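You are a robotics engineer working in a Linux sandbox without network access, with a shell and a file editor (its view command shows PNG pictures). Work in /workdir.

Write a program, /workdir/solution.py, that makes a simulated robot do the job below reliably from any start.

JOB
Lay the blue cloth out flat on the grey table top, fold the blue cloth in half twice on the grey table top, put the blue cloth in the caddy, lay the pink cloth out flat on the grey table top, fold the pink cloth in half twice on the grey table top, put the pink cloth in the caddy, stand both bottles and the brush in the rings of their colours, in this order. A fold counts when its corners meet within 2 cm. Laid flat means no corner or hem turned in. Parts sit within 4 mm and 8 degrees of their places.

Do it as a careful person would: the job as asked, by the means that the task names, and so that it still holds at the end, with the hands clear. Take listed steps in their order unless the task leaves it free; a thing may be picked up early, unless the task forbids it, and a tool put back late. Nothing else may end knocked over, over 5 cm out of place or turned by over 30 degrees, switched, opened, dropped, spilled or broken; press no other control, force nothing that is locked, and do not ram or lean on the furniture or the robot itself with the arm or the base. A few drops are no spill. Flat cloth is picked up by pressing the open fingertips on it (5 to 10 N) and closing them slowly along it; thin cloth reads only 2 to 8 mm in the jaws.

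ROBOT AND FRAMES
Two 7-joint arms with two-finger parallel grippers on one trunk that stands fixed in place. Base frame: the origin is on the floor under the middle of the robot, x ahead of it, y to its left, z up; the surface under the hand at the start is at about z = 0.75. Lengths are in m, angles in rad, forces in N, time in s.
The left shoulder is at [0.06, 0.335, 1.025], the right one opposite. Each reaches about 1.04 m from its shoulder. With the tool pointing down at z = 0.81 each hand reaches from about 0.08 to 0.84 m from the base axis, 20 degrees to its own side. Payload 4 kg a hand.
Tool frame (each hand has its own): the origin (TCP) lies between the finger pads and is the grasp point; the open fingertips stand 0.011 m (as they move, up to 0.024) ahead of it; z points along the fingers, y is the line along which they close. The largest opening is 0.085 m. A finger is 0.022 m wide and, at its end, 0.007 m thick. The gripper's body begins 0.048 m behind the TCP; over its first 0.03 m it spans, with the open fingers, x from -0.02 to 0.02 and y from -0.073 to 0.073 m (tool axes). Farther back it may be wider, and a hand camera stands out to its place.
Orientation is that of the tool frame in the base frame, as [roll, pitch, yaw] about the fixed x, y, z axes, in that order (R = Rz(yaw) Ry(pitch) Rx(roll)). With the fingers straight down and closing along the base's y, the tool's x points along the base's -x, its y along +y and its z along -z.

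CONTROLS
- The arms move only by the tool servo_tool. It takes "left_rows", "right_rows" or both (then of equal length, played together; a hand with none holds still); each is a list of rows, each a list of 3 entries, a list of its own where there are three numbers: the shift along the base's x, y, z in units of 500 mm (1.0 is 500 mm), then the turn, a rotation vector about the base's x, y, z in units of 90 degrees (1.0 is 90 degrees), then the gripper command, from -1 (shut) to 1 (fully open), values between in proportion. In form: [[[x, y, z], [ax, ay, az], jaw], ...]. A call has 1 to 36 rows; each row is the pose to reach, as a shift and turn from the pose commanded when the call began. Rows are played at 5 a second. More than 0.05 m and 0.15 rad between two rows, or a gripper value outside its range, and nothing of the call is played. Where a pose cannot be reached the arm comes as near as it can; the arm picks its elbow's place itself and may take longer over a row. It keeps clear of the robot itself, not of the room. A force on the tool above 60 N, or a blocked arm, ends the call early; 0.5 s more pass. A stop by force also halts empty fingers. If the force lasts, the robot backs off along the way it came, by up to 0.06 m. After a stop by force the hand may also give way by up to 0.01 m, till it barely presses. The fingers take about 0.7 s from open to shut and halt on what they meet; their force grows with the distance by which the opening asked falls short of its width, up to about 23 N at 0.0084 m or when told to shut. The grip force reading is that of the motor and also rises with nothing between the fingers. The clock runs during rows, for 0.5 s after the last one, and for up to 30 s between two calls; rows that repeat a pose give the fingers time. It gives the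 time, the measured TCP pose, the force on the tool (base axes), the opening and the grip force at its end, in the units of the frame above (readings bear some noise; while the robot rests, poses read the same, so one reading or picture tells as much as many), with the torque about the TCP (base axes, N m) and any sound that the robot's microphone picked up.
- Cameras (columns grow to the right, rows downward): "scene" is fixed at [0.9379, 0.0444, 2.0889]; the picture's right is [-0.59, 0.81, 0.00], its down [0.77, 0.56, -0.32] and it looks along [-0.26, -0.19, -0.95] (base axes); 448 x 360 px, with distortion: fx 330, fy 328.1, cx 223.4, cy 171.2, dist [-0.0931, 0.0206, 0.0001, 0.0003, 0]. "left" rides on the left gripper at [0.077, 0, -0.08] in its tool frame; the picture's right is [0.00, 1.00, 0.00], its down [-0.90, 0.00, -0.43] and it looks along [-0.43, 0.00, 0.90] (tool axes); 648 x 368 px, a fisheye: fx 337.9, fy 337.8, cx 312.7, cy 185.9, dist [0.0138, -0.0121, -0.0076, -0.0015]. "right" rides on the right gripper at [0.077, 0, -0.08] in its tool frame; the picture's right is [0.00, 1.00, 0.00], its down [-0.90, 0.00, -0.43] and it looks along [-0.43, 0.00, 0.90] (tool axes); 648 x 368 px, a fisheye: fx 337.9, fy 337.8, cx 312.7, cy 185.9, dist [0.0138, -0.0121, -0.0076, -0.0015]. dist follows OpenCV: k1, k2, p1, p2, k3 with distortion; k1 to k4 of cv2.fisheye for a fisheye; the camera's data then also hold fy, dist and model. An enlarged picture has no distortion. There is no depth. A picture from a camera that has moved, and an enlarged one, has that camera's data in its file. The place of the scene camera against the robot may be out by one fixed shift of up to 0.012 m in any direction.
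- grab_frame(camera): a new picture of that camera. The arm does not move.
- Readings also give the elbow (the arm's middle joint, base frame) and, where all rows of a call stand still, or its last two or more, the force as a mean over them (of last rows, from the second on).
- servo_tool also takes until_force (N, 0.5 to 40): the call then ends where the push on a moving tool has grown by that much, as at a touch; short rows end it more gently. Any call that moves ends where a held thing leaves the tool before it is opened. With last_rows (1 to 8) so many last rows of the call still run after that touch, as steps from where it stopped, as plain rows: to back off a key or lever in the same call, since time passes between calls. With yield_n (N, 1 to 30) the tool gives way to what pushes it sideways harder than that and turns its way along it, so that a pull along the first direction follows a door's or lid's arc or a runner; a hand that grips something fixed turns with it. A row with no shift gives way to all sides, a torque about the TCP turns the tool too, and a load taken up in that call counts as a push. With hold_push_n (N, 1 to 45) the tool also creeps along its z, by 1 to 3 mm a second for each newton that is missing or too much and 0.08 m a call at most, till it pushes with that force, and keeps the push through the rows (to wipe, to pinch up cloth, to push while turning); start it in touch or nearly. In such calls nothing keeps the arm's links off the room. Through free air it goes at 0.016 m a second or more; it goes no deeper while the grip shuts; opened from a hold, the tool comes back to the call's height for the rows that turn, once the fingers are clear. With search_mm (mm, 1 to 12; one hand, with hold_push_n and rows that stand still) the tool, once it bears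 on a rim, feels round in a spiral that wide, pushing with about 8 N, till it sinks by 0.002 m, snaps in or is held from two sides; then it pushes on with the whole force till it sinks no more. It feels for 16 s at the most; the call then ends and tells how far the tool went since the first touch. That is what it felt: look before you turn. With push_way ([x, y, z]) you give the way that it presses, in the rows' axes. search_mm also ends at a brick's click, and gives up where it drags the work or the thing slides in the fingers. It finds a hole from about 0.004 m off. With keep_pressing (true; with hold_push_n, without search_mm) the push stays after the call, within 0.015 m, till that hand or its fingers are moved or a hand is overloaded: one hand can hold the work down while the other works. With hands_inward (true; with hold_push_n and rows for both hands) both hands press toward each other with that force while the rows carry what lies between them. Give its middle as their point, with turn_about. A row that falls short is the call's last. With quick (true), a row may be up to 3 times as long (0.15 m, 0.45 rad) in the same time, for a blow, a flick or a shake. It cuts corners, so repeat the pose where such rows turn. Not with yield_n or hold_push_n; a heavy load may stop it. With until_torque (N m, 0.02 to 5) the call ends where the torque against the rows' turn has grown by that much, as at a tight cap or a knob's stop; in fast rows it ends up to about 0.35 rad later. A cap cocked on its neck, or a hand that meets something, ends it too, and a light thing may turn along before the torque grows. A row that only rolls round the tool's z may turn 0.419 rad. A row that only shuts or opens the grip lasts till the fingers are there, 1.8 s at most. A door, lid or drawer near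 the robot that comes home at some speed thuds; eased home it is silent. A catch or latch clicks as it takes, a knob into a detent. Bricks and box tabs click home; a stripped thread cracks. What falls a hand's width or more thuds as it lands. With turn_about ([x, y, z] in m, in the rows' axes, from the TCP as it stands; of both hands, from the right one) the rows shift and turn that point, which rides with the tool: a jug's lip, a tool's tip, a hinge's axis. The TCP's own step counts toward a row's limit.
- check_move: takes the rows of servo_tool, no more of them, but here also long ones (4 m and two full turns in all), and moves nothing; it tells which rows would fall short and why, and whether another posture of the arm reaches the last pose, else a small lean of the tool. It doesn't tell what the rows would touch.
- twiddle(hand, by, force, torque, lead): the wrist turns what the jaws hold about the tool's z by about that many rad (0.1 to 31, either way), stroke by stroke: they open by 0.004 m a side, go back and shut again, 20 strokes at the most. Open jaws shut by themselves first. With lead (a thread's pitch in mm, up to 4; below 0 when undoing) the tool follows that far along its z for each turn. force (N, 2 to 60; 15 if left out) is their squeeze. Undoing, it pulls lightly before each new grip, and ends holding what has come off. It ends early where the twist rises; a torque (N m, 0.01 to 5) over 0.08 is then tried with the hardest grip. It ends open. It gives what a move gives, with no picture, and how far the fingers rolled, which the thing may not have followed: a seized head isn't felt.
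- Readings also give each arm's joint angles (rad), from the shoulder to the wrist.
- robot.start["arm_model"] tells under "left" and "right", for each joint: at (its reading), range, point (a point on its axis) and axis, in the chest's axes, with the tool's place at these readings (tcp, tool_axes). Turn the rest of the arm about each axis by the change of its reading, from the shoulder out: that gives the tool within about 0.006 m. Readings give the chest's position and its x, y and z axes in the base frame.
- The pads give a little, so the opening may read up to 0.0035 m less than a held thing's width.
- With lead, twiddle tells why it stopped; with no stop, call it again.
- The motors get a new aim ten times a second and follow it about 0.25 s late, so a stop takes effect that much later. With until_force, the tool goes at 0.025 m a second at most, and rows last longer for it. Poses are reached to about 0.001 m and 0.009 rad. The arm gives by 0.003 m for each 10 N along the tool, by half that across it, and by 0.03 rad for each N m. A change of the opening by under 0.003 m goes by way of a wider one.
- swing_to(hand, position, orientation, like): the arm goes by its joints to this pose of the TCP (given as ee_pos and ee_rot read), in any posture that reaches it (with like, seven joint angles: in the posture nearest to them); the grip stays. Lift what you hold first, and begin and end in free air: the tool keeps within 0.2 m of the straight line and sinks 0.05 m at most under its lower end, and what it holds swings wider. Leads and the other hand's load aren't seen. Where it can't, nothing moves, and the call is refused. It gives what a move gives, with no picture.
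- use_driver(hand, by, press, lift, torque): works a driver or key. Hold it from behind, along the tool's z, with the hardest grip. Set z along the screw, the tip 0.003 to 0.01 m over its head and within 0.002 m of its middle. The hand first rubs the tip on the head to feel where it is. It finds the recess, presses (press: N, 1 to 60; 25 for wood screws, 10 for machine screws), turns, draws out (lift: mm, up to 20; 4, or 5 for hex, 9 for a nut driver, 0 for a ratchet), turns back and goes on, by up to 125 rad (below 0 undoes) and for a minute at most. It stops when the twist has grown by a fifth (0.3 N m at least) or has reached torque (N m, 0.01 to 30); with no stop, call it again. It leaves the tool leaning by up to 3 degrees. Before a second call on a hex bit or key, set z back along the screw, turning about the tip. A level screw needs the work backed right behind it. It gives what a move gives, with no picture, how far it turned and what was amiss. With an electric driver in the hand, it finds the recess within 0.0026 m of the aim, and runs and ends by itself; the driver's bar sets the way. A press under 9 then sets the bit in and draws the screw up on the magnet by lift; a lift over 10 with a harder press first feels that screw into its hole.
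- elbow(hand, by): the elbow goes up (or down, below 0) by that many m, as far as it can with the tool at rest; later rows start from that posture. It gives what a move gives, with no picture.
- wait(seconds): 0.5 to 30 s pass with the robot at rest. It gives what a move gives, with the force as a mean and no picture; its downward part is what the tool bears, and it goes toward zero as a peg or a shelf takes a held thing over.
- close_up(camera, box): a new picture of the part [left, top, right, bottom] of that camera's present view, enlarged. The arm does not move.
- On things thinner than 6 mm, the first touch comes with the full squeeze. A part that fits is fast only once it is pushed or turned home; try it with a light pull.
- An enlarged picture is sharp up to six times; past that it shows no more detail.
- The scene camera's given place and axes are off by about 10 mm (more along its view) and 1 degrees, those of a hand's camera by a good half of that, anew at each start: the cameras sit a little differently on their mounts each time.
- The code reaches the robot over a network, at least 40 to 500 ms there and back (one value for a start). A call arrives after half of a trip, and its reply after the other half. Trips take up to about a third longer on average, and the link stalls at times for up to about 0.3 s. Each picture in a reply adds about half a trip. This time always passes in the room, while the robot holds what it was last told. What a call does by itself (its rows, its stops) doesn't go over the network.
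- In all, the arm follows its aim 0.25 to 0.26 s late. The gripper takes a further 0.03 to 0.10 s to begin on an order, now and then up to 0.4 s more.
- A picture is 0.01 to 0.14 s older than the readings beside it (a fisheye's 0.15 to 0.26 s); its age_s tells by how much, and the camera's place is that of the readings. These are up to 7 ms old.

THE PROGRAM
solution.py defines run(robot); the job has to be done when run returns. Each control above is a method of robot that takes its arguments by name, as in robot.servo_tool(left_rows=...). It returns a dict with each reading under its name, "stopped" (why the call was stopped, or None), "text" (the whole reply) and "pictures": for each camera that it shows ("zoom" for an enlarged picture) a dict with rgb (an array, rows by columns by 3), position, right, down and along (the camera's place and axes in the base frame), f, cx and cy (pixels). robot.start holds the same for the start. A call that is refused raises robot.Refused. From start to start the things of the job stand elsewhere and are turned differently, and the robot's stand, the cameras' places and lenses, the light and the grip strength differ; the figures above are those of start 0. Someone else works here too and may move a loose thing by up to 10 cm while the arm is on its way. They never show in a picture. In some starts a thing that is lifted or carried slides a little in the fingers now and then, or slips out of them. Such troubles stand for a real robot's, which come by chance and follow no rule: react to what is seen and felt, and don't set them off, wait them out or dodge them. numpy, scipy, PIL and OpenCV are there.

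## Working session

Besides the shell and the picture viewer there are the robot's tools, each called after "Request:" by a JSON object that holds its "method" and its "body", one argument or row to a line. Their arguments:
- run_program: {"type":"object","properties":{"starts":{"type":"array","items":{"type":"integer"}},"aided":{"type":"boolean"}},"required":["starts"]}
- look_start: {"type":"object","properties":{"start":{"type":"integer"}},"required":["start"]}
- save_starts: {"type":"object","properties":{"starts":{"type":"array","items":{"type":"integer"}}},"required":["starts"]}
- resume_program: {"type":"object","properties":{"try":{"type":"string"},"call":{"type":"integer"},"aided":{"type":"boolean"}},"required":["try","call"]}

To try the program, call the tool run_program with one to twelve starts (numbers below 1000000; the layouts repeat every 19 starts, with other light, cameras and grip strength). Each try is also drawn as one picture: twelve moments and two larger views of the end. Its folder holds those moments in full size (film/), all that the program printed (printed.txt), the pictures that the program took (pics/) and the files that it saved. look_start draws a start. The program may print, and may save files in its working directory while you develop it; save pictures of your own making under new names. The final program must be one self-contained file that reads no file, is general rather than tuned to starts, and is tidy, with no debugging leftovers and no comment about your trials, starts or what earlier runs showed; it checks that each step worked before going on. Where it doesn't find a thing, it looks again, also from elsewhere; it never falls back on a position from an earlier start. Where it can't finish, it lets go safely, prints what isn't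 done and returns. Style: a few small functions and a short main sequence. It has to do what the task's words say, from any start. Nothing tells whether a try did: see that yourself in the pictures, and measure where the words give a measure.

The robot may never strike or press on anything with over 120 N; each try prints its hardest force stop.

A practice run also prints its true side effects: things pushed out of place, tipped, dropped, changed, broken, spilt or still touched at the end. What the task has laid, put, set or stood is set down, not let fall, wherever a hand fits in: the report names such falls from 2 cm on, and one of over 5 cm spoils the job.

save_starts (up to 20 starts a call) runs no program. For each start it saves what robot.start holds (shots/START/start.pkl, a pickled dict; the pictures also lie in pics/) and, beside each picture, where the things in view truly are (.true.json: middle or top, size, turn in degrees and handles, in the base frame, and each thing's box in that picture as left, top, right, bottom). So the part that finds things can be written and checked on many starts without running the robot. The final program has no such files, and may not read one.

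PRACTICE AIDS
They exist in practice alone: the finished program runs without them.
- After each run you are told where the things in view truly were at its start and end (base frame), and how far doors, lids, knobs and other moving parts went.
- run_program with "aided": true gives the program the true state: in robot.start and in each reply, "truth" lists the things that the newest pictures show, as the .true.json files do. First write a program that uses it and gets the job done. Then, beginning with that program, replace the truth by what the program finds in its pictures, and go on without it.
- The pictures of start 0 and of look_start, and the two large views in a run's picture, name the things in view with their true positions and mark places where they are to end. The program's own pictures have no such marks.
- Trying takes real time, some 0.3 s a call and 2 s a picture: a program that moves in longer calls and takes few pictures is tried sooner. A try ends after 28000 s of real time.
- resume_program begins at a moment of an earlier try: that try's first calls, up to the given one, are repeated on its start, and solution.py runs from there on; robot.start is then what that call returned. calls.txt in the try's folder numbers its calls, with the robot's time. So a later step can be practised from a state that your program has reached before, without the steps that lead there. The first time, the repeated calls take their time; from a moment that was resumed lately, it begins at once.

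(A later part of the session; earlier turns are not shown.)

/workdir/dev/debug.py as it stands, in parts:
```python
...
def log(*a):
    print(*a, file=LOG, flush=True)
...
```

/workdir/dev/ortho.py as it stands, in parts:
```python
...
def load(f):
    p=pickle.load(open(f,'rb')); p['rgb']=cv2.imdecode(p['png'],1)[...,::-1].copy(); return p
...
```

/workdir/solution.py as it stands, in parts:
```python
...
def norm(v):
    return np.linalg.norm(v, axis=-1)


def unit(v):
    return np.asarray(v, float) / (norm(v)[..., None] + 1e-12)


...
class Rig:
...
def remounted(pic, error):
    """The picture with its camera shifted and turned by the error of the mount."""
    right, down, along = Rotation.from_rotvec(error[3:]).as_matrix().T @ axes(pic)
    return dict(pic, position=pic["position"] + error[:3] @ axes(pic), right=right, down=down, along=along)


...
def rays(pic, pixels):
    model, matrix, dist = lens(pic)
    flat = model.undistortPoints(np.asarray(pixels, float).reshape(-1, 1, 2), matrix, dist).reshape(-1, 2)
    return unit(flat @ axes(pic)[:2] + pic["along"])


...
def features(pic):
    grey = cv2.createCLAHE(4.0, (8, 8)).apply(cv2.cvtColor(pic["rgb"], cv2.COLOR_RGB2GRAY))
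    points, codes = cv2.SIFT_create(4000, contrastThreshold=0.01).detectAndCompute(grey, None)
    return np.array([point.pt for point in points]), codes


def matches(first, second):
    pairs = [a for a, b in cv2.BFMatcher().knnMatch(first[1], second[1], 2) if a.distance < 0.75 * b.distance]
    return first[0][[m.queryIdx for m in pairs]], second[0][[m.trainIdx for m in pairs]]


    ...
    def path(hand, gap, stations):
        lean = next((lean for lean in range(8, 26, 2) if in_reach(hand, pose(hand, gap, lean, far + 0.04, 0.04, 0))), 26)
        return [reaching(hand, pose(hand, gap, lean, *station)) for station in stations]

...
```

```bash
cd /workdir; for s in 57 58 59 62 64 65 66 68 73; do grep -E "gather right .* -(8[0-9]|9[0-9]) 28 " runs/093_start$s/log.txt | head -2 | cut -c1-170 | sed "s/^/$s/"; done; grep -B3 -A4 SOUND runs/084_start53/log.txt | cut -c1-170; grep -B4 -A2 SOUND runs/084_start54/log.txt | cut -c1-170; grep -l leant runs/07*/log.txt
```

```text
57   #198 t=395 w658 gather right 0.351 0.052 0.744 -91 28 -1 0.033 miss 1 w 0.0326 F [0.5, -0.5, 0.6] q 1.6 0.8 0.5 2.0 0.4 0.3 -0.1 elb -0.02  
57   #416 t=888 w1513 gather right 0.349 0.050 0.744 -91 28 -1 0.033 miss 1 w 0.0324 F [0.8, 0.6, 0.4] q 1.6 0.8 0.5 2.0 0.4 0.2 -0.1 elb -0.02  
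58   #251 t=526 w917 gather right 0.299 0.061 0.744 -90 28 -0 0.033 miss 2 w 0.0331 F [-0.3, -0.8, 5.4] q 1.7 0.8 0.4 2.0 0.6 0.3 -0.4 elb -0.03  
58   #513 t=1181 w2103 gather right 0.299 0.057 0.744 -91 28 -0 0.033 miss 2 w 0.0332 F [0.1, 0.5, 0.5] q 1.6 0.8 0.4 2.0 0.7 0.3 -0.4 elb -0.04  
59   #225 t=493 w879 gather right 0.250 0.049 0.742 -90 28 0 0.037 miss 1 w 0.0383 F [0.3, 0.0, 7.4] q 1.7 0.8 0.3 2.1 0.9 0.4 -0.8 elb -0.04  
62   #205 t=452 w867 gather right 0.302 0.052 0.742 -92 28 -1 0.037 miss 1 w 0.0373 F [-0.3, -1.0, 1.3] q 1.6 0.8 0.3 2.0 0.8 0.4 -0.5 elb -0.03  
62   #466 t=1117 w2118 gather right 0.300 0.052 0.742 -89 28 0 0.037 miss 1 w 0.0367 F [0.3, -1.1, 0.3] q 1.6 0.8 0.4 2.1 0.8 0.3 -0.5 elb -0.03  
64   #190 t=357 w673 gather right 0.248 0.056 0.742 -91 28 -1 0.037 miss 2 w 0.0373 F [-0.4, -0.6, -0.8] q 1.7 0.8 0.2 2.1 0.8 0.4 -0.7 elb -0.04  
64   #347 t=690 w1318 gather right 0.250 0.049 0.742 -90 28 -0 0.037 miss 2 w 0.0374 F [0.2, 0.6, 0.2] q 1.6 0.7 0.2 2.1 0.9 0.4 -0.8 elb -0.05  
65   #227 t=473 w940 gather right 0.300 0.057 0.744 -90 28 -0 0.033 miss 1 w 0.0324 F [0.0, -1.0, 1.6] q 1.7 0.8 0.4 2.1 0.7 0.3 -0.4 elb -0.03  
65   #393 t=838 w1559 gather right 0.299 0.048 0.744 -90 28 0 0.033 miss 2 w 0.0326 F [0.3, -1.7, 3.0] q 1.6 0.8 0.3 2.1 0.9 0.3 -0.6 elb -0.04  
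66   #199 t=436 w727 gather right 0.351 0.053 0.742 -91 28 -0 0.037 miss 1 w 0.0378 F [0.9, 0.0, 3.7] q 1.6 0.8 0.5 2.0 0.5 0.3 -0.2 elb -0.02  
66   #554 t=1360 w2331 gather right 0.350 0.045 0.742 -92 28 -1 0.037 miss 1 w 0.0376 F [-0.1, -0.3, -0.4] q 1.6 0.8 0.5 2.0 0.4 0.2 -0.1 elb -0.02  
68   #314 t=671 w1175 gather right 0.298 0.053 0.744 -91 28 -1 0.033 miss 1 w 0.0332 F [0.3, 0.3, 1.6] q 1.7 0.8 0.4 2.0 0.6 0.3 -0.4 elb -0.03  
68   #527 t=1165 w1967 gather right 0.301 0.048 0.744 -90 28 -0 0.033 miss 1 w 0.0331 F [-0.3, -0.3, 5.2] q 1.7 0.8 0.5 2.1 0.6 0.3 -0.4 elb -0.03  
73   #207 t=439 w851 gather right 0.398 0.053 0.744 -92 28 -1 0.033 miss 1 w 0.0323 F [-0.5, -0.4, 2.2] q 1.4 0.8 0.4 1.9 0.5 0.3 -0.0 elb -0.02  
73   #360 t=772 w1445 gather right 0.398 0.055 0.744 -92 28 -1 0.033 miss 1 w 0.0328 F [0.8, 0.1, 0.4] q 1.4 0.8 0.4 1.9 0.5 0.3 -0.1 elb -0.02  
SEEN k023 #107 t=197 blue cover 0.70 [[183, 273, 214, 210], [6, 33, 5, 2], 34] [[0.409, -0.108, 0.751], [0.512, -0.118, 0.751], [0.552, 0.12, 0.751], [0.375, 0.131, 0.751
NOTE jut 3 2 hid 4
NOTE square
  SOUND the right forearm leant on something, up to 20 N
   #108 t=202 w310 travel left 0.343 0.122 0.776 270 15 -2 0.034 miss 1 w 0.0336 F [-0.6, -0.1, 0.4] q 1.0 0.5 0.3 2.4 0.1 0.1 -2.4 elb 0.17  
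   #108 t=202 w310 travel right 0.346 -0.055 0.773 -270 28 2 0.031 miss 1 w 0.0312 F [-0.6, -0.6, -0.7] q 1.5 0.6 0.5 2.4 -1.1 -0.1 -1.6 elb -0.08  
   #109 t=203 w312 gather left 0.343 0.122 0.747 270 15 -2 0.034 miss 1 w 0.0336 F [0.3, -0.2, -0.2] q 1.0 0.6 0.3 2.4 0.1 -0.0 -2.4 elb 0.14  
   #109 t=203 w312 gather right 0.346 -0.055 0.744 -270 28 2 0.031 miss 1 w 0.0312 F [0.4, 0.5, 0.5] q 1.3 0.7 0.3 2.4 -1.0 -0.3 -1.7 elb -0.07  
   #449 t=1014 w1702 travel left 0.612 0.239 0.774 264 -0 -2 0.075 miss 4 w 0.0752 F [-0.5, -0.2, 0.5] q 0.6 1.0 0.8 1.4 -0.8 1.1 -1.0 elb 0.15  
   #449 t=1014 w1702 travel right 0.589 0.008 0.774 -96 0 2 0.075 miss 3 w 0.075 F [0.3, 0.4, 0.3] q 0.2 1.2 -1.0 1.1 0.9 1.3 0.4 elb -0.27  
   #450 t=1016 w1704 drag left 0.612 0.239 0.744 264 -0 -2 0.075 miss 4 w 0.0752 F [0.6, 0.3, -1.1] q 0.6 1.0 0.8 1.4 -0.8 1.1 -1.0 elb 0.14  
   #450 t=1016 w1704 drag right 0.589 0.008 0.744 -96 0 2 0.075 miss 2 w 0.075 F [0.7, 0.3, 0.4] q 0.2 1.2 -1.0 1.1 0.9 1.2 0.4 elb -0.27  
  SOUND the right forearm leant on something, up to 16 N
   #452 t=1027 w1741 move left 0.638 0.021 0.744 179 -2 0 0.075 miss 1 w 0.0757 F [-1.4, 1.6, 4.5] q 0.7 1.2 0.5 0.9 -0.5 1.2 -0.2 elb 0.10  
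   #452 t=1027 w1741 move right 0.406 0.024 0.744 -181 2 -0 0.075 miss 2 w 0.0755 F [-0.7, 0.9, 4.1] q 0.5 0.9 -0.5 1.7 0.7 0.7 -1.4 elb -0.19  
runs/074_start7/log.txt
runs/078_start11/log.txt
runs/078_start15/log.txt
runs/078_start6/log.txt
runs/079_start21/log.txt
runs/079_start35/log.txt
```

```bash
cd /workdir; for f in $(grep -l leant runs/07*/log.txt); do echo $f; grep -A2 leant $f | cut -c1-165; done
```

```text
runs/074_start7/log.txt
     TEXT left joints allow a turn about the tool's z of: [6.283, -0.175] | right joints allow a turn about the tool's z of: [1.222, -6.283] | the left wrist leant o
gather (, {left: ([0.2479, 0.2351, 0.7507, 268.6599, 14.9491, 23.6497, 0.035], [0.2479, 0.2351, 0.7507, 268.6599, 14.9491, 23.6497, 0.035], [0.2479, 0.2351, 0.7507, 
WIDTHS [0.0019, 0.0015]
--
     TEXT left joints allow a turn about the tool's z of: [6.283, 0.0] | right joints allow a turn about the tool's z of: [1.222, -6.283] | the left wrist leant on s
gather (, {left: ([0.2474, 0.2351, 0.7507, 269.5252, 14.9829, 23.8758, 0.035], [0.2474, 0.2351, 0.7507, 269.5252, 14.9829, 23.8758, 0.035], [0.2474, 0.2351, 0.7507, 
WIDTHS [0.0017, 0.0016]
runs/078_start11/log.txt
     TEXT left joints allow a turn about the tool's z of: [6.283, -1.92] | right joints allow a turn about the tool's z of: [1.92, -6.283] | the left forearm leant o
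   #349 t=812 w1446 gather left 0.322 0.095 0.772 270 1 -2 0.000 miss 1 w 0.0017 F [0.6, 0.9, -0.1] q 0.5 0.5 -0.3 2.2 0.3 0.4 -2.6 elb 0.23  
   #349 t=812 w1446 gather right 0.322 -0.075 0.772 -270 0 2 0.000 miss 1 w 0.0014 F [-0.5, 0.1, -0.8] q 0.6 0.6 -0.2 2.1 0.2 0.4 -2.6 elb -0.22  
runs/078_start15/log.txt
     TEXT left joints allow a turn about the tool's z of: [6.283, -2.094] | right joints allow a turn about the tool's z of: [1.745, -6.283] | the left forearm leant
   #437 t=997 w1749 gather left 0.373 0.130 0.772 270 1 -2 0.000 miss 2 w 0.0003 F [0.0, 0.6, 0.1] q 0.3 0.6 -0.4 2.1 0.4 0.5 -2.5 elb 0.28  
   #437 t=997 w1749 gather right 0.374 -0.047 0.772 -270 0 2 0.000 miss 1 w 0.0019 F [0.4, 0.2, 0.6] q 0.7 0.6 0.0 1.9 -0.1 0.6 -2.2 elb -0.18  
runs/078_start6/log.txt
     TEXT left joints allow a turn about the tool's z of: [4.014, -3.316] | the left upper arm leant on something, up to 66 N | hardest press of base, trunk or arm s
   #431 t=948 w1609 travel left 0.520 0.265 1.010 250 0 0 0.085 miss 2 w 0.0853 F [-0.4, -0.4, 0.2] q -0.1 0.4 -0.3 1.4 0.1 1.3 -1.5 elb 0.34  
   #432 t=951 w1611 travel left 0.644 0.436 0.780 205 0 0 0.050 miss 1 w 0.0506 F [0.7, 0.0, -0.1] q -0.5 1.0 -0.7 1.2 0.7 1.1 -0.7 elb 0.51  
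runs/079_start21/log.txt
  SOUND the right forearm leant on something, up to 15 N
   #115 t=228 w445 travel left 0.246 0.200 0.781 270 10 15 0.034 miss 2 w 0.0344 F [0.3, 0.0, -0.2] q 1.2 0.5 0.3 2.5 0.5 0.4 -3.0 elb 0.15  
   #115 t=228 w445 travel right 0.245 -0.016 0.776 -270 14 2 0.034 miss 2 w 0.0335 F [-0.7, 0.0, 1.6] q 1.9 0.7 0.9 2.3 -0.8 0.4 -2.0 elb -0.08  
runs/079_start35/log.txt
  SOUND the left forearm leant on something, up to 59 N
   #165 t=330 w648 drag left 0.635 0.030 0.744 179 -2 0 0.075 miss 159 w 0.075 F [-0.9, -0.7, -0.4] q 0.3 1.3 0.4 0.5 -0.4 1.4 -0.3 elb 0.20 NOTOK in row 18 (right h
   #165 t=330 w648 drag right 0.410 0.032 0.744 -181 2 -0 0.075 miss 116 w 0.074 F [0.4, 0.7, 6.6] q 0.5 1.1 -0.6 1.2 0.7 1.1 -1.1 elb -0.16 NOTOK in row 18 (right h
     TEXT left joints allow a turn about the tool's z of: [3.491, 0.0] | right joints allow a turn about the tool's z of: [0.349, -4.363] | the left forearm leant on
  SOUND the left forearm leant on something, up to 13 N
   #166 t=331 w651 drag left 0.739 0.150 0.781 188 -1 -1 0.075 miss 29 w 0.075 F [0.0, 0.3, -0.6] q 0.3 1.3 0.4 0.5 -0.4 1.4 -0.3 elb 0.20 NOTOK in row 1 (left hand)
   #166 t=331 w651 drag right 0.512 0.090 0.772 -175 2 -1 0.075 miss 29 w 0.0729 F [0.3, -0.6, 1.6] q 0.5 1.1 -0.6 1.2 0.7 1.1 -1.1 elb -0.16 NOTOK in row 1 (left ha
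     TEXT left joints allow a turn about the tool's z of: [3.491, 0.0] | right joints allow a turn about the tool's z of: [0.349, -4.363] | the left forearm leant on
   #167 t=333 w658 travel right 0.523 -0.015 1.050 -90 -0 15 0.085 miss 247 w 0.0754 F [0.3, 0.1, 0.2] q 0.3 1.2 -1.1 1.1 1.0 1.4 -1.2 elb -0.21 NOTOK 
   #167 t=333 w658 travel left 0.520 0.362 1.010 250 0 0 0.085 miss 336 w 0.075 F [-0.5, 0.4, -0.2] q 0.3 1.1 0.2 0.5 -0.2 1.5 -0.3 elb 0.22 NOTOK 
```

```bash
cd /workdir; cat > dev/held.py <<'EOF'
# per F1 hand: corner relative to fingertip at first and last look, L's, landing
import sys,re,glob,pickle,numpy as np
P=r'\[\[[^\[\]]*\], \[[^\[\]]*\], \[[^\[\]]*\], \[[^\[\]]*\]\]'
f=lambda v:','.join('%.0f'%x for x in v).replace('-0','0'); R=[]
for n in sys.argv[1:]:
  for d in sorted(glob.glob(f'/workdir/runs/{n}*')):
    half=[];v='0';pend=None
    for l in open(d+'/log.txt'):
        w=l.split()
        if 'NOTE variant' in l: v=w[2]
        if l.startswith('BEGIN'): front=float(w[-1])*1000
        if len(w)==4 and w[1]=='pic': k=int(w[2]); 
        if len(w)==4 and w[1]=='pic' and w[3] in('left','right'): globals()['K'+w[3]]=k
        if l.startswith('HALF'): half.append((w[1],w[2],w[3],globals()['K'+w[1]]))
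        if l.startswith('WIDTHS'): wd=eval(l[7:])
        if l.startswith('SEEN'):
            m=re.findall(P,l)
            if not m: continue
            c=np.array(eval(m[-1]))*1000
            if pend:
                for r,i,j,sg in pend: r.append(f((c[i]-c[j])*[1,sg,1]))
                pend=None
            if half and float(w[6])>.4:
                mv=c[:,0]-prev[:,0]>100; pend=[]
                for h,sg in (('left',1),('right',-1)):
                    mine=(c[:,1]-c[:,1].mean())*sg>0
                    if (mine&mv).sum()!=1 or (mine&~mv).sum()!=1: continue
                    i,j=np.flatnonzero(mine&mv)[0],np.flatnonzero(mine&~mv)[0]; H=[x for x in half if x[0]==h]; rel=[]
                    for x in (H[0],H[-1]):
                        p=pickle.load(open(d+'/k%03d.pkl'%x[3],'rb')); t=[t for t in p['truth'] if t['name']==w[4]+' cloth']
                        rel.append(f((np.array(t[0]['own_corners'][i])-p['tip'])*[1000,1000*sg,1000]) if t else '?')
                    R.append([int(H[0][1]),f'{d.split("start")[-1]}:{w[1][1:]}{h[0]} v{v}','j%.0f'%(front-prev[i,0]),'w%.1f'%(1000*wd[min(len(wd)-1,sg<0)]),' '.join(x[1]+'/'+x[2] for x in H),'|',*rel,'|',f((c[i]-c[j])*[1,sg,1])]); pend.append((R[-1],i,j,sg))
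            prev=c;half=[]
for r in sorted(R): print(*r[1:])
EOF
python3 dev/held.py 093
```

```text
59:067l v3 j8 w2.1 113/19 118/20 118/20 | -1,19,-9 -2,19,-9 | -15,3,3 -7,6,5
60:060r v3 j6 w1.5 118/28 119/28 119/29 | 1,13,-9 0,13,-9 | 20,-9,-6 20,-9,-6
65:068l v0 j7 w1.3 119/14 133/15 132/6 131/7 | 0,10,16 -1,9,17 | 2,1,8 3,1,5
58:079l v0 j5 w1.6 125/22 125/20 | 0,13,9 -1,14,9 | -7,1,12 -6,3,6
64:059l v3 j7 w2.2 125/18 130/21 128/18 129/17 | -10,-4,-14 -14,-3,-9 | -13,-16,21 -6,-4,14
65:034l v0 j9 w2.1 126/27 126/24 126/20 125/18 | -1,7,9 -1,8,10 | -3,-3,4 -2,4,-1
64:089l v3 j9 w1.9 128/28 131/21 124/7 | 0,15,-5 0,15,-5 | -7,-1,12 5,1,12
57:068r v0 j4 w8.5 129/27 131/17 127/4 121/0 | -4,12,10 -6,12,10 | 3,-4,14 7,-2,9
60:032l v3 j11 w1.8 129/26 129/19 128/16 128/15 | 0,13,7 0,13,7 | -9,2,2 -4,2,0
60:060l v3 j-2 w1.9 129/36 132/30 126/15 | -1,10,-5 0,10,-4 | -8,4,10 -3,9,7
65:034r v0 j7 w1.8 130/26 129/14 128/6 129/1 | 0,14,10 0,14,10 | 0,-7,2 0,-7,4
73:057l v0 j8 w2.1 130/25 129/24 129/27 | 0,13,-1 0,13,-1 | -15,-2,9 -7,3,7
59:067r v3 j7 w1.6 131/21 128/9 128/3 | 1,14,5 1,14,5 | 1,-9,0 1,-9,0
60:032r v3 j4 w1.5 131/27 129/14 129/5 130/0 | 0,15,14 0,16,13 | 3,-5,4 3,-5,4
60:089r v3 j14 w1.7 131/30 131/18 123/4 121/5 | -1,18,23 -2,17,24 | 14,-4,15 16,-6,10
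62:030l v2 j12 w1.4 131/25 133/12 129/0 | -1,14,8 -1,14,8 | -4,-2,1 -4,-2,1
62:073r v2 j7 w2.2 131/29 131/18 131/9 123/1 | 0,19,8 -1,20,8 | 4,-3,2 3,-5,-1
64:030r v3 j3 w1.3 131/30 130/18 129/9 129/3 | 1,13,8 -1,13,8 | 1,0,0 1,0,0
64:059r v3 j6 w2.2 131/29 127/21 128/21 128/22 | 0,8,10 0,8,10 | -8,-2,4 -2,-3,0
64:089r v3 j7 w1.7 131/22 132/12 126/3 | 0,10,18 0,10,17 | 11,-4,3 14,-4,3
71:064r v1 j3 w2.0 131/28 132/15 132/4 132/3 | 1,11,13 -1,11,14 | 1,-7,1 2,-7,0
63:090r v2 j5 w1.7 132/28 121/13 119/12 | 0,10,9 0,10,9 | 11,-10,1 11,-9,1
71:034r v1 j8 w1.7 132/30 132/16 133/1 | 0,9,11 0,8,11 | 1,-11,7 1,-11,5
71:064l v1 j8 w2.0 132/28 132/18 130/17 129/16 | 0,19,9 0,19,8 | -3,0,1 -3,0,1
68:082l v0 j4 w1.5 133/30 134/11 129/0 | -1,11,9 -1,11,8 | -3,4,1 -4,4,1
62:073l v2 j9 w2.0 134/30 134/16 129/10 128/6 | 0,16,11 0,16,10 | -3,2,-11 -7,6,-12
66:065r v2 j10 w1.7 134/26 133/5 130/-1 129/-0 | -1,11,10 -2,12,10 | 18,-9,-1 18,-8,-2
66:031r v2 j-0 w1.4 135/27 131/5 130/1 128/3 | 0,12,9 -1,12,9 | -2,0,0 -1,1,0
68:045r v0 j-2 w1.5 135/29 129/7 128/1 128/1 | 0,17,8 -1,17,8 | -1,0,0 -1,-1,1
58:037r v0 j6 w1.6 136/30 134/7 134/-0 130/-0 | -1,21,5 -3,20,5 | 7,-7,0 9,-6,0
63:048r v2 j5 w1.4 136/33 130/11 129/1 129/2 | 0,16,9 -2,16,8 | -1,-1,4 -1,-1,3
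66:090r v2 j8 w1.9 136/29 132/7 131/2 130/1 | -1,16,9 -1,16,9 | -4,3,2 -4,2,2
73:057r v0 j2 w1.6 136/29 134/6 130/-1 | 0,17,8 0,17,9 | 7,-5,4 7,-5,4
64:030l v3 j8 w2.2 137/33 134/20 133/16 130/15 | -5,12,-7 -3,13,-7 | -17,2,15 -11,3,11
59:036l v3 j5 w1.6 138/30 133/6 129/1 | 0,15,-2 1,15,-2 | -12,0,4 -13,2,4
66:124l v2 j6 w1.7 138/34 135/10 132/-1 | 0,17,9 0,17,9 | -1,4,1 -2,4,1
57:030r v0 j8 w1.6 139/28 128/1 | 0,17,9 0,16,8 | -1,-5,1 -1,-5,1
62:030r v2 j5 w1.3 139/32 133/6 129/0 | 0,17,9 1,17,9 | -4,-1,2 -4,-1,2
66:090l v2 j9 w1.6 139/29 144/9 140/6 139/3 | 0,13,11 1,13,11 | -7,2,10 -9,2,8
57:030l v0 j4 w1.8 140/29 132/1 | 0,18,11 -1,17,10 | -8,3,7 -8,3,6
58:037l v0 j3 w1.4 141/32 134/12 130/12 130/9 | 1,11,7 2,10,7 | -5,6,0 -5,7,0
73:029l v0 j8 w1.6 141/26 128/-0 | 0,19,7 0,18,7 | -2,4,0 -2,3,1
57:068l v0 j8 w8.5 142/31 141/12 138/8 132/1 | 0,15,12 1,15,11 | -7,10,6 -6,9,3
59:036r v3 j3 w2.3 142/27 128/1 127/0 | 0,10,8 0,10,8 | -1,-8,4 -1,-8,2
60:089l v3 j7 w2.0 142/28 144/12 140/5 138/3 | 1,15,14 2,15,14 | -9,7,-1 -9,7,-1
65:068r v0 j4 w1.6 142/31 131/2 131/-2 132/-1 | 0,15,8 1,15,8 | 2,-2,2 2,-1,2
68:082r v0 j3 w1.4 142/36 133/18 128/14 | 0,8,-3 0,8,-3 | -15,-9,6 -6,-2,8
73:029r v0 j9 w1.7 142/33 133/1 | 0,11,14 0,11,14 | -4,-2,5 -5,-2,3
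58:079r v0 j5 w1.6 143/31 129/1 | 0,9,11 0,9,12 | -5,-7,-2 -6,-7,-2
66:124r v2 j4 w1.6 143/30 136/3 134/1 | 0,12,10 0,12,10 | -2,-8,1 -2,-8,1
66:065l v2 j6 w2.1 144/36 135/13 132/11 132/11 | -1,13,-4 0,13,-4 | -19,4,10 -8,9,8
68:045l v0 j1 w1.8 144/29 134/8 133/5 133/4 | 0,7,-1 0,7,-1 | -17,-7,5 -12,-3,8
71:034l v1 j9 w1.5 144/30 138/5 131/2 | 0,22,9 1,22,11 | -6,6,0 -6,6,0
66:031l v2 j-7 w1.7 147/34 140/15 138/13 135/12 | -1,14,12 1,14,12 | -7,4,0 -6,3,0
63:090l v2 j6 w1.4 150/44 149/8 142/0 | 0,20,8 2,20,7 | 18,-1,0 18,-1,0
63:048l v2 j7 w1.7 160/41 158/11 153/8 156/7 | 0,19,12 2,19,13 | 0,3,9 0,3,7
```

```bash
cd /workdir; grep MOUNT runs/093_start63/log.txt; cat > dev/cal.py <<'EOF'
import sys; sys.path.insert(0,'/workdir/dev'); sys.path.insert(0,'/workdir')
from ortho import load
import solution as S
from solution import *
for a in sys.argv[1:]:
    d,k=a.split(':'); pics=[load(f'/workdir/runs/{d}/k{int(k)+i:03d}.pkl') for i in range(4)]
    found = [features(pic) for pic in pics]
    pairs = [(i, j, *matches(found[i], found[j])) for i, j in itertools.combinations(range(len(pics)), 2)]
    def gaps(error):
        true = [remounted(pic, error) for pic in pics]
        return np.concatenate([0.05 * error] + [unit(np.cross(rays(true[i], a), rays(true[j], b))) @ (true[i]["position"] - true[j]["position"]) for i, j, a, b in pairs if len(a)])
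    error = np.zeros(6)
    for scale in (0.003, 0.0005): error = least_squares(gaps, error, loss="cauchy", f_scale=scale).x
    print(a,[p['camera'] for p in pics][0],[len(p[2]) for p in pairs],np.sum(np.abs(gaps(error)) < 0.0005),error.round(4),norm(error[:3]).round(4),norm(error[3:]).round(4))
EOF
python3 dev/cal.py 093_start63:9 093_start63:10 093_start63:15 093_start63:21 093_start63:65 093_start63:71; python3 - <<'EOF'
import glob,re,numpy as np
E=[]
for f in glob.glob('/workdir/runs/0[6-9]*/log.txt'):
    m=re.findall(r'^MOUNT (.*)',open(f).read(),re.M)
    if m: E+=[tuple(eval(x)) for x in re.findall(r'\[.*?\]',m[-1])]
E=np.array(list(set(E))); print(len(E),E.std(0).round(4),np.sort(np.linalg.norm(E[:,:3],axis=1))[-6:].round(4),np.sort(np.linalg.norm(E[:,3:],axis=1))[-6:].round(4))
EOF
grep -c MOUNT runs/093*/log.txt runs/084*/log.txt runs/079*/log.txt | grep -v ":2$"
```

```text
MOUNT {}
MOUNT {right: [0.0047, 0.0013, -0.0051, -0.0052, -0.0008, -0.0012]}
MOUNT {right: [0.0047, 0.0013, -0.0051, -0.0052, -0.0008, -0.0012]}
MOUNT {right: [0.0047, 0.0013, -0.0051, -0.0052, -0.0008, -0.0012]}
MOUNT {right: [0.0047, 0.0013, -0.0051, -0.0052, -0.0008, -0.0012]}
093_start63:9 left [115, 84, 89, 114, 254, 103] 551 [-0.0034 -0.0001  0.0224 -0.0017 -0.0079  0.0054] 0.0226 0.0098
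093_start63:10 left [114, 254, 22, 103, 31, 16] 350 [-0.003   0.0014  0.0187  0.0016 -0.0192  0.0565] 0.019 0.0597
093_start63:15 right [134, 128, 131, 106, 211, 197] 650 [ 0.0047  0.0013 -0.0053 -0.0055 -0.0005 -0.0024] 0.0072 0.006
093_start63:21 left [143, 75, 87, 109, 237, 108] 579 [-0.0038  0.0013  0.0221  0.0024 -0.0037 -0.0082] 0.0224 0.0094
093_start63:65 left [207, 154, 199, 284, 508, 256] 1432 [-0.003   0.0024  0.02    0.0048 -0.0091  0.0095] 0.0203 0.014
093_start63:71 left [175, 139, 135, 273, 487, 252] 1318 [-0.0035  0.0013  0.0224  0.0031 -0.0063  0.0045] 0.0227 0.0083
144 [0.0032 0.0041 0.0071 0.0061 0.0067 0.0096] [0.0168 0.0172 0.0174 0.0179 0.0184 0.0187] [0.0244 0.0249 0.0253 0.0275 0.0312 0.0316]
runs/093_start59/log.txt:3
runs/093_start63/log.txt:5
runs/093_start71/log.txt:3
runs/084_start45/log.txt:3
runs/084_start55/log.txt:3
runs/079_start24/log.txt:3
runs/079_start27/log.txt:3
```

```bash
cd /workdir; cat dev/e_parts.py dev/f_stand.py
```

```text
# ---------------------------------------------------------------- seeing bottles, brush and rings

# A profile runs from the foot up: height and radius in mm, and whether the piece below is coloured.
# `grip` is the height at which the fingertips take the part, `ring` the place of its ring on the caddy.
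Part = namedtuple("Part", "name colour radius grip ring profile")
PARTS = (Part("polish bottle", "red", 0.015, 0.046, (0.0755, -0.114),
              ((2, 15, 1), (31, 15, 1), (54, 15, 0), (61, 15, 1), (71, 9, 1), (90, 8.5, 1))),
         Part("spray bottle", "teal", 0.019, 0.056, (0.1385, -0.118),
              ((2, 19, 1), (43, 19, 1), (74, 19, 0), (80, 19, 1), (92, 10, 1), (106, 9, 1), (121, 6.5, 0))),
         Part("brush", "yellow", 0.013, 0.046, (0.0185, -0.112), ((2, 13, 1), (58, 13, 1), (68, 13, 0), (96, 16, 0))))
RIM, RING_RIM, FLOOR = 0.04, 0.032, 0.004  # heights on the caddy and its rings


def on_caddy(caddy, offset):
    return caddy[:2] + offset[0] * heading(caddy[2]) + offset[1] * heading(caddy[2] + 90)


def ring_profile(part):
    return [(height, 1000 * part.radius + 4, 1) for height in (2, 1000 * RING_RIM)]


def silhouette(pic, profile, spot):
    """Where a thing shows its colour if it stands at (x, y), or lies with its foot there and its top toward an angle."""
    axis, rest = (Z, 0) if len(spot) == 2 else (np.r_[heading(spot[2]), 0], profile[0][1] / 1000)
    side = unit(np.cross(axis, Z if rest else X))
    circle = heading(np.arange(0, 360, 15)).T @ [side, np.cross(axis, side)]
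    rims = np.array([at(spot, rest) + (height * axis + radius * circle) / 1000 for height, radius, _ in profile])
    image, pixels = np.zeros(pic["rgb"].shape[:2], np.uint8), (16 * pixels_of(pic, rims)).astype(np.int32)
    for i in np.argsort(-norm((rims[1:] + rims[:-1]).mean(axis=1) / 2 - pic["position"])):
        cv2.fillConvexPoly(image, cv2.convexHull(np.vstack(pixels[i:i + 2])), profile[i + 1][2], shift=4)
    return image


def sightings(pic, colour, profile, lying=False, skip=np.inf):
    """Spots where a thing of that colour and profile may be, each with its fit (1 at best), the best first."""
    mask, found = colour_mask(pic, colour), []
    _, labels, stats, centres = cv2.connectedComponentsWithStats(mask)
    gain, areas = cv2.GaussianBlur(mask.astype(np.float32), (0, 0), 2), stats[:, cv2.CC_STAT_AREA]
    likely = (areas > 80) & (norm(on_plane(pic, np.nan_to_num(centres), RIM / 2) - skip) > 0.025)
    for blob in [i for i in np.argsort(-areas) if i and likely[i]][:4]:
        for along, angle in itertools.product((0.02, 0.075), range(0, 360, 60) if lying else [0]):
            xy = on_plane(pic, centres[blob], 0.02 if lying else along)[0]
            spot = np.r_[xy - along * heading(angle), angle] if lying else xy
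            simplex = spot + np.array([[-0.003, -0.003, -8], [0.006, 0, 0], [0, 0.006, 0], [0, 0, 16]])[:len(spot) + 1, :len(spot)]
            spot = minimize(lambda s: -cv2.mean(gain, silhouette(pic, profile, s))[0], spot, method="Nelder-Mead",
                            options=dict(initial_simplex=simplex, maxfev=30 * len(spot))).x
            covered = labels[silhouette(pic, profile, spot) > 0]
            found.append((np.sum(covered > 0) / (np.sum(covered == 0) + areas[np.unique(covered[covered > 0])].sum() + 60), spot))
    return sorted(found, key=lambda sighting: -sighting[0])


def caddy_in(pic):
    """The caddy's middle and turn, by its three empty rings, or None."""
    offsets, fits = np.array([part.ring for part in PARTS]), [(0.008, None)]
    rings = [[xy for fit, xy in sightings(pic, part.colour, ring_profile(part)) if fit > 0.3] for part in PARTS]
    for spots in map(np.array, itertools.product(*rings)):
        turn = bearing(spots[1] - spots[2]) - bearing(offsets[1] - offsets[2])
        centres = np.array([on_caddy(np.r_[xy, turn], -offset) for xy, offset in zip(spots, offsets)])
        fits.append((norm(centres - centres.mean(axis=0)).max(), np.r_[centres.mean(axis=0), turn]))
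    return min(fits, key=lambda fit: fit[0])[1]


def ring_in(pic, part):
    return next((xy for fit, xy in sightings(pic, part.colour, ring_profile(part)) if fit > 0.7), None)


def part_in(pic, part, ring):
    """The spot where the part stands or lies, away from its ring, or None."""
    found = [(0.55, None)]
    for lying in (False, True):
        if max(fit for fit, _ in found) < 0.75:
            found += sightings(pic, part.colour, part.profile, lying, ring)
    spot = max(found, key=lambda sighting: sighting[0])[1]
    return toward_bristles(pic, spot) if part.name == "brush" and np.size(spot) == 3 else spot


def toward_bristles(pic, spot):
    """The spot of the lying brush, with its dark end as the top."""
    ends = np.array([at(spot[:2] + along * heading(spot[2]), 0.015) for along in (0.082, -0.022)])
    top, foot = (cv2.getRectSubPix(pic["rgb"], (9, 9), tuple(pixel)).mean() for pixel in pixels_of(pic, ends))
    return spot if top < foot else np.r_[spot[:2] + 0.06 * heading(spot[2]), spot[2] + 180]


def seated_in(pic, part, ring):
    profile = ring_profile(part) + [(height + 1000 * FLOOR, *rest) for height, *rest in part.profile[1:]]
    log("NOTE seated", fmt([(fit, 1000 * (xy - ring)) for fit, xy in sightings(pic, part.colour, profile)[:1]]))
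    return any(fit > 0.55 and norm(xy - ring) < 0.012 for fit, xy in sightings(pic, part.colour, profile))


# ---------------------------------------------------------------- standing the parts in their rings

LEAN = 18  # of the hand that holds a part, for a longer reach
CLEAR = 0.135  # a height above every part


def find_caddy(rig, xy):
    """The caddy's middle and turn: found round xy, then measured from above its rings."""
    for pic in outlooks(rig, xy):
        rough = caddy_in(pic)
        caddy = None if rough is None else caddy_in(view(rig, "right", on_caddy(rough, PARTS[0].ring)))
        if caddy is not None:
            return caddy
    raise Unfinished("the caddy is not to be seen")


def survey(rig, part, caddy):
    """Looks about till the part and its ring are found; gives the caddy and the spots of all parts."""
    spots, ring = {other: on_caddy(caddy, other.ring) for other in PARTS[:PARTS.index(part)]}, None
    for pic in outlooks(rig, on_caddy(caddy, (0, -0.13))):
        ring = ring_in(pic, part) if ring is None else ring
        if ring is not None:
            caddy = caddy + [*(ring - on_caddy(caddy, part.ring)), 0]
            seen = {other: part_in(pic, other, on_caddy(caddy, other.ring)) for other in PARTS if other not in spots}
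            spots.update({other: spot for other, spot in seen.items() if spot is not None})
        if len(spots) == len(PARTS):
            break
    if part not in spots:
        raise Unfinished(f"the {part.name} or its ring is not to be seen")
    return caddy, spots


def holding(xy, height, yaw, opening=0.0, lean=LEAN):
    """The leaning hand, its pads round an upright axis at xy and its fingertips at that height."""
    return make_pose(xy - 0.013 * np.sin(np.radians(lean)) * heading(yaw), height, yaw, -lean * heading(yaw), opening)


def free_yaw(xy, others):
    """The yaw within reach at which the open hand keeps farthest from the other parts."""
    def merit(yaw):
        room = [max(abs((spot[:2] - xy) @ heading(yaw + 90)) - 0.07, abs((spot[:2] - xy) @ heading(yaw) - 0.02) - 0.025)
                for spot in others.values()]
        return all(in_reach("right", holding(xy, height, yaw)) for height in (RIM, CLEAR)), min([0.045, *room]), -abs(yaw + 180)
    return max(range(-290, -69, 10), key=merit)


def hurdle(rig, xy, others):
    """The height of the tallest thing on the right hand's way to xy."""
    line = np.linspace(rig.pose["right"][:2], xy, 50)
    return max([RIM] + [part.profile[-1][0] / 1000 for part, spot in others.items() if norm(line - spot[:2]).min() < 0.048])


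def carry(rig, part, xy, yaw, others):
    """Takes the held part to above xy, just high enough to pass over what is in the way."""
    goal = holding(xy, part.grip + hurdle(rig, xy, others) + 0.012, yaw)
    stations = (changed(rig.pose["right"], rise=max(0, goal[2] - rig.pose["right"][2])), goal)
    if holds_part(rig, part):
        rig.move({"right": [reaching("right", pose) for pose in stations]}, speed=0.1)
    return holds_part(rig, part)


def set_down(rig, part, xy, yaw, floor):
    """Lowers the held part at xy; tells how far above that floor it ends."""
    rig.move({"right": [holding(xy, part.grip + RIM + 0.008, yaw)]}, speed=0.06)
    return lower(rig, holding(xy, part.grip + floor - 0.002, yaw))


def glance(rig):
    rig.wait(0.5)
    return rig.picture("right", WIDE)


def holds_part(rig, part):
    return abs(rig.width("right") - 2 * part.radius) < 0.009


def lower(rig, pose):
    """Brings the right hand slowly down to a pose or a touch; tells how far above the pose it ends."""
    rig.move({"right": [pose]}, speed=0.025, until_force=3)
    return rig.measured("right")[0][2] - pose[2]


def grasp(rig, part, pose):
    """Comes down on the part from above and shuts the fingers on it; tells whether they hold it."""
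    pose = changed(pose, opening=2 * part.radius + 0.024)
    if travel(rig, {"right": changed(pose, rise=TABLE + CLEAR - pose[2])}, CLEAR) and lower(rig, pose) < 0.008:
        rig.move({"right": [changed(rig.pose["right"], opening=share * pose[6]) for share in (0.85, 0.7, 0.55, 0.4, 0, 0)]})
    log("WIDTHS", [rig.width("right")])
    return holds_part(rig, part)


def release(rig, part):
    """Opens the fingers gently and draws them back, along their length if they lean far."""
    pose = changed(rig.pose["right"], opening=2 * part.radius + 0.02)
    back = np.r_[behind(pose, 0.05 * (norm(pose[4:6]) > 40)), pose[3:]]
    stations = [pose, pose, back, reaching("right", changed(back, rise=max(0.01, TABLE + CLEAR - back[2])))]
    rig.move({"right": [changed(pose, opening=2 * part.radius)] * int(holds_part(rig, part)) + stations}, speed=0.1)


def pick_part(rig, part, xy, yaw, ring):
    """Checks from close by that the part still stands at xy, and takes it."""
    aside = heading(yaw + 90) * np.sign(-outward("right", xy) @ heading(yaw + 90))
    travel(rig, {"right": reaching("right", holding(xy + 0.07 * aside + 0.02 * heading(yaw), CLEAR, yaw))}, CLEAR)
    spot = part_in(glance(rig), part, ring)
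    return spot is not None and len(spot) == 2 and norm(spot - xy) < 0.015 and grasp(rig, part, holding(spot, part.grip, yaw))


def seat_part(rig, part, caddy, others):
    """Looks at the ring and lowers the held part into it; gives the ring's place if it went in."""
    yaw, ring = nearest(caddy[2], -180, 180), None
    lookouts = [on_caddy(caddy, np.add(part.ring, offset)) for offset in ((-0.025, -0.06), (-0.1, -0.06), (0.02, -0.07))]
    for xy in sorted(lookouts, key=lambda xy: hurdle(rig, xy, others)):
        if ring is None and carry(rig, part, xy, yaw, others):
            ring = ring_in(glance(rig), part)
    if ring is None or not carry(rig, part, ring, yaw, others):
        return None
    short = set_down(rig, part, ring, yaw, FLOOR)
    log("NOTE short %.1f" % (1000 * short))
    for _ in range(2):
        if short > 0.012 and holds_part(rig, part):
            rig.move({"right": [rig.pose["right"]] * 3}, hold_push_n=6, search_mm=5, push_way=[0, 0, -1])
            short = lower(rig, changed(rig.pose["right"], rise=TABLE + part.grip + FLOOR - 0.002 - rig.pose["right"][2]))
            log("NOTE search %.1f" % (1000 * short))
    return ring if short < 0.012 and holds_part(rig, part) else None


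def raise_part(rig, part, spot, xy):
    """Lays a fallen part down at xy, takes it again at a slant and swings it upright."""
    yaw = bearing(outward("right", xy)) - 90
    take = reaching("right", make_pose(spot[:2] + (part.grip + 0.005) * heading(spot[2]), 0.007, nearest(spot[2], -180, 180)))
    turn = nearest(take[3] + yaw - spot[2], yaw - 90) - take[3]
    lay = make_pose(xy, 0.007, take[3] + turn, norm(take[4:6]) * heading(bearing(take[4:6]) + turn))
    if grasp(rig, part, take) and rig.move({"right": [reaching("right", changed(p, rise=CLEAR)) for p in (take, lay)]}, 0.1):
        rig.move({"right": [changed(lay, rise=0.02)]}, speed=0.1)
        lower(rig, lay)
        slanted, upright = holding(xy, 0.01, yaw, lean=45), holding(xy, part.grip - 0.012, yaw, lean=-45)
        loose = [changed(pose, opening=2 * part.radius + 0.012) for pose in (lay, lay, lay, slanted)]
        rig.move({"right": [*loose, slanted, slanted, slanted]})
        if rig.move({"right": [changed(slanted, rise=0.04), changed(upright, rise=0.03)]}, speed=0.1):
            lower(rig, upright)
    release(rig, part)


def stand_part(rig, part, caddy):
    """Stands a part in its ring; gives the caddy as last seen."""
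    for _ in range(10):
        caddy, others = survey(rig, part, caddy)
        spot = others.pop(part)
        if len(spot) == 3:
            raise_part(rig, part, spot, on_caddy(caddy, (-0.09, 0.24)))
            continue
        yaw = free_yaw(spot, others)
        held = pick_part(rig, part, spot, yaw, on_caddy(caddy, part.ring))
        ring = seat_part(rig, part, caddy, others) if held else None
        if ring is None and carry(rig, part, spot, yaw, others):
            set_down(rig, part, spot, yaw, 0)
        release(rig, part)
        if ring is not None and seated_in(view(rig, "right", ring, 0.34, 90, (0, 20)), part, ring):
            return caddy
    raise Unfinished(f"the {part.name} is not in its ring")
```

```bash
cd /workdir; cat > dev/chk.py <<'EOF'
import sys,re,glob,numpy as np
P=r'\[\[[^\[\]]*\], \[[^\[\]]*\], \[[^\[\]]*\], \[[^\[\]]*\]\]'
R={1:[],2:[],3:[]}
for n in sys.argv[1:]:
  for d in sorted(glob.glob(f'/workdir/runs/{n}*')):
    stroked=False
    for l in open(d+'/log.txt'):
        w=l.split()
        if l.startswith('NOTE stroke'): stroked=True
        if l.startswith('SEEN'):
            m=re.findall(P,l); c=np.array(eval(m[-1]))*1000 if m else None; sides=eval(re.search(r'\[\[.*?\]',l)[0][1:]); name=n+':'+d.split('start')[-1]+':'+w[1][1:]; ps=[]; st=stroked; stroked=False
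        if re.match(r'NOTE p\d',l): ps.append([float(x) for x in w[2:]]); last=w[1]
        if l.startswith('NOTE q') and c is not None:
            D=np.linalg.norm(c[:,None]-c[None],axis=2); H=np.linalg.norm((c[:,None]-c[None])[...,:2],axis=2); kind=1 if len(ps)==2 else 3 if last=='p3' else 2
            e=[min(max(M[0,1],M[2,3]),max(M[1,2],M[0,3])) if kind==1 else M.max() for M in (D,H)]
            if st or kind==3: R[kind].append((round(e[0]),round(e[1]),name,sides,np.max(ps,0).tolist(),float(w[2]),float(w[3])))
for k,r in R.items():
    print('kind',k,len(r))
    for x in sorted(r):
        if 16<=x[0]<30 or (x[0]<16 and max(*x[4],x[5],x[6])>=0.8): print(*x)
    g=np.array([x[3] for x in r if x[0]<14]); print(g.mean(0).round(1),g.std(0).round(1),g.min(0),g.max(0))
EOF
python3 dev/chk.py 079 084 093
```

```text
kind 1 71
6 3 093:65:069 [123, 262, 128, 271] [0.2, 0.2, 0.1] 0.8 0.3
8 6 084:45:134 [133, 263, 124, 273] [0.1, 0.3, 0.1] 1.0 0.3
9 9 093:58:080 [129, 262, 132, 265] [0.1, 0.4, 1.0] 0.4 0.3
10 4 084:40:105 [122, 264, 118, 270] [0.2, 0.2, 0.1] 0.9 0.5
10 6 093:68:083 [130, 263, 135, 272] [0.1, 0.3, 0.3] 0.9 0.3
11 3 084:53:039 [132, 263, 127, 271] [0.3, 0.3, 0.1] 0.8 0.5
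12 11 093:57:069 [133, 264, 129, 271] [0.3, 0.5, 0.1] 0.8 0.5
13 11 084:40:141 [132, 261, 130, 269] [0.1, 0.2, 0.9] 0.6 0.3
15 9 093:62:074 [129, 268, 130, 267] [0.4, 0.4, 0.9] 0.5 0.3
15 12 093:68:046 [130, 269, 133, 267] [0.4, 0.3, 1.4] 0.6 0.3
16 7 093:64:060 [128, 263, 130, 267] [0.0, 0.7, 0.3] 0.4 0.3
16 11 093:64:031 [133, 265, 130, 265] [0.4, 0.3, 0.3] 0.5 0.3
16 13 084:50:102 [130, 266, 130, 270] [0.1, 0.3, 0.2] 0.7 0.3
17 6 084:55:040 [129, 262, 133, 272] [0.4, 0.2, 0.2] 0.9 0.3
18 18 093:63:091 [132, 262, 131, 266] [0.8, 0.4, 0.1] 0.4 0.5
19 17 084:54:087 [129, 268, 128, 265] [0.8, 0.9, 2.1] 0.5 0.4
20 17 093:60:090 [133, 270, 129, 273] [0.6, 0.5, 0.2] 0.9 0.6
20 18 084:54:088 [129, 270, 129, 263] [1.0, 0.3, 0.9] 0.7 0.5
20 20 093:66:066 [135, 272, 128, 270] [1.2, 0.2, 0.4] 0.9 0.7
20 20 093:66:067 [135, 272, 128, 270] [1.2, 0.3, 0.4] 0.8 0.7
23 22 084:51:083 [130, 264, 130, 268] [0.3, 0.3, 0.2] 0.5 0.3
23 22 093:60:061 [141, 269, 125, 272] [1.0, 0.4, 0.3] 1.2 0.8
23 22 093:60:062 [140, 270, 126, 272] [1.0, 0.3, 0.3] 1.2 0.8
25 21 084:53:109 [131, 270, 131, 269] [0.9, 0.3, 2.1] 0.7 0.6
25 21 084:53:110 [132, 270, 130, 268] [1.0, 0.3, 2.1] 0.7 0.6
[130.8 265.3 129.9 267.8] [2.3 2.4 2.9 2.6] [122 261 118 257] [135 270 135 273]
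kind 2 64
16 15 093:73:037 [141, 131, 123, 135] [0.5, 0.5, 0.2] 0.9 0.3
16 16 084:44:122 [136, 138, 134, 136] [0.8, 0.3, 0.2] 0.3 0.3
16 16 084:50:042 [136, 138, 135, 134] [0.8, 0.3, 0.3] 0.3 0.4
16 16 093:62:038 [133, 138, 140, 134] [0.2, 0.2, 0.1] 0.7 0.5
17 16 093:59:044 [128, 131, 131, 138] [0.3, 0.2, 0.1] 0.5 0.2
18 16 084:42:111 [137, 134, 131, 136] [0.7, 0.5, 0.5] 0.4 0.4
19 18 093:60:097 [140, 139, 132, 134] [0.6, 1.0, 0.2] 0.6 0.3
19 18 093:66:098 [134, 137, 135, 132] [0.4, 0.2, 0.1] 0.3 0.2
19 19 084:50:111 [138, 141, 133, 135] [0.8, 0.3, 0.3] 0.5 0.4
20 20 084:51:092 [135, 133, 132, 134] [0.5, 0.2, 0.2] 0.2 0.3
20 20 093:62:081 [134, 132, 134, 136] [0.6, 0.3, 0.3] 0.3 0.3
21 21 093:63:102 [137, 139, 139, 145] [0.3, 0.8, 0.2] 0.9 0.5
21 21 093:64:098 [136, 134, 138, 141] [0.3, 1.3, 0.2] 0.6 0.2
22 22 084:54:098 [135, 137, 130, 133] [0.9, 0.3, 0.4] 0.3 0.5
27 27 084:55:172 [138, 144, 135, 135] [1.3, 0.3, 0.3] 0.8 0.8
27 27 084:55:173 [138, 144, 135, 135] [1.3, 0.3, 0.3] 0.9 0.8
[133.7 133.9 134.2 135.3] [2.1 2.6 2.4 1.2] [130 129 127 133] [138 141 138 138]
kind 3 25
10 8 093:73:041 [123, 135, 139, 131] [0.3, 0.4, 0.1] 1.0 0.3
15 14 093:73:069 [129, 134, 137, 134] [0.2, 0.9, 0.3] 0.4 0.2
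17 16 093:59:081 [133, 139, 135, 147] [0.8, 0.2, 0.9] 1.2 0.4
19 19 093:66:136 [132, 135, 139, 153] [0.6, 5.5, 1.3] 1.7 0.3
20 19 093:63:060 [128, 130, 136, 133] [0.4, 0.2, 0.1] 0.5 0.4
21 21 093:59:048 [125, 134, 135, 141] [0.9, 0.2, 1.1] 0.7 0.5
23 23 093:66:043 [130, 130, 142, 150] [1.5, 4.5, 1.0] 1.5 0.9
24 24 093:64:042 [129, 136, 138, 151] [1.4, 8.2, 1.3] 1.5 0.8
26 24 093:62:085 [126, 137, 140, 141] [1.1, 0.2, 1.4] 0.7 0.6
26 25 093:60:101 [132, 133, 137, 134] [0.2, 4.8, 0.6] 0.4 0.3
28 27 093:63:107 [134, 150, 139, 144] [0.3, 2.6, 0.3] 1.5 0.5
[132.4 133.7 136.4 135.1] [3.2 1.  1.8 1.9] [123 132 133 131] [136 135 140 138]
```

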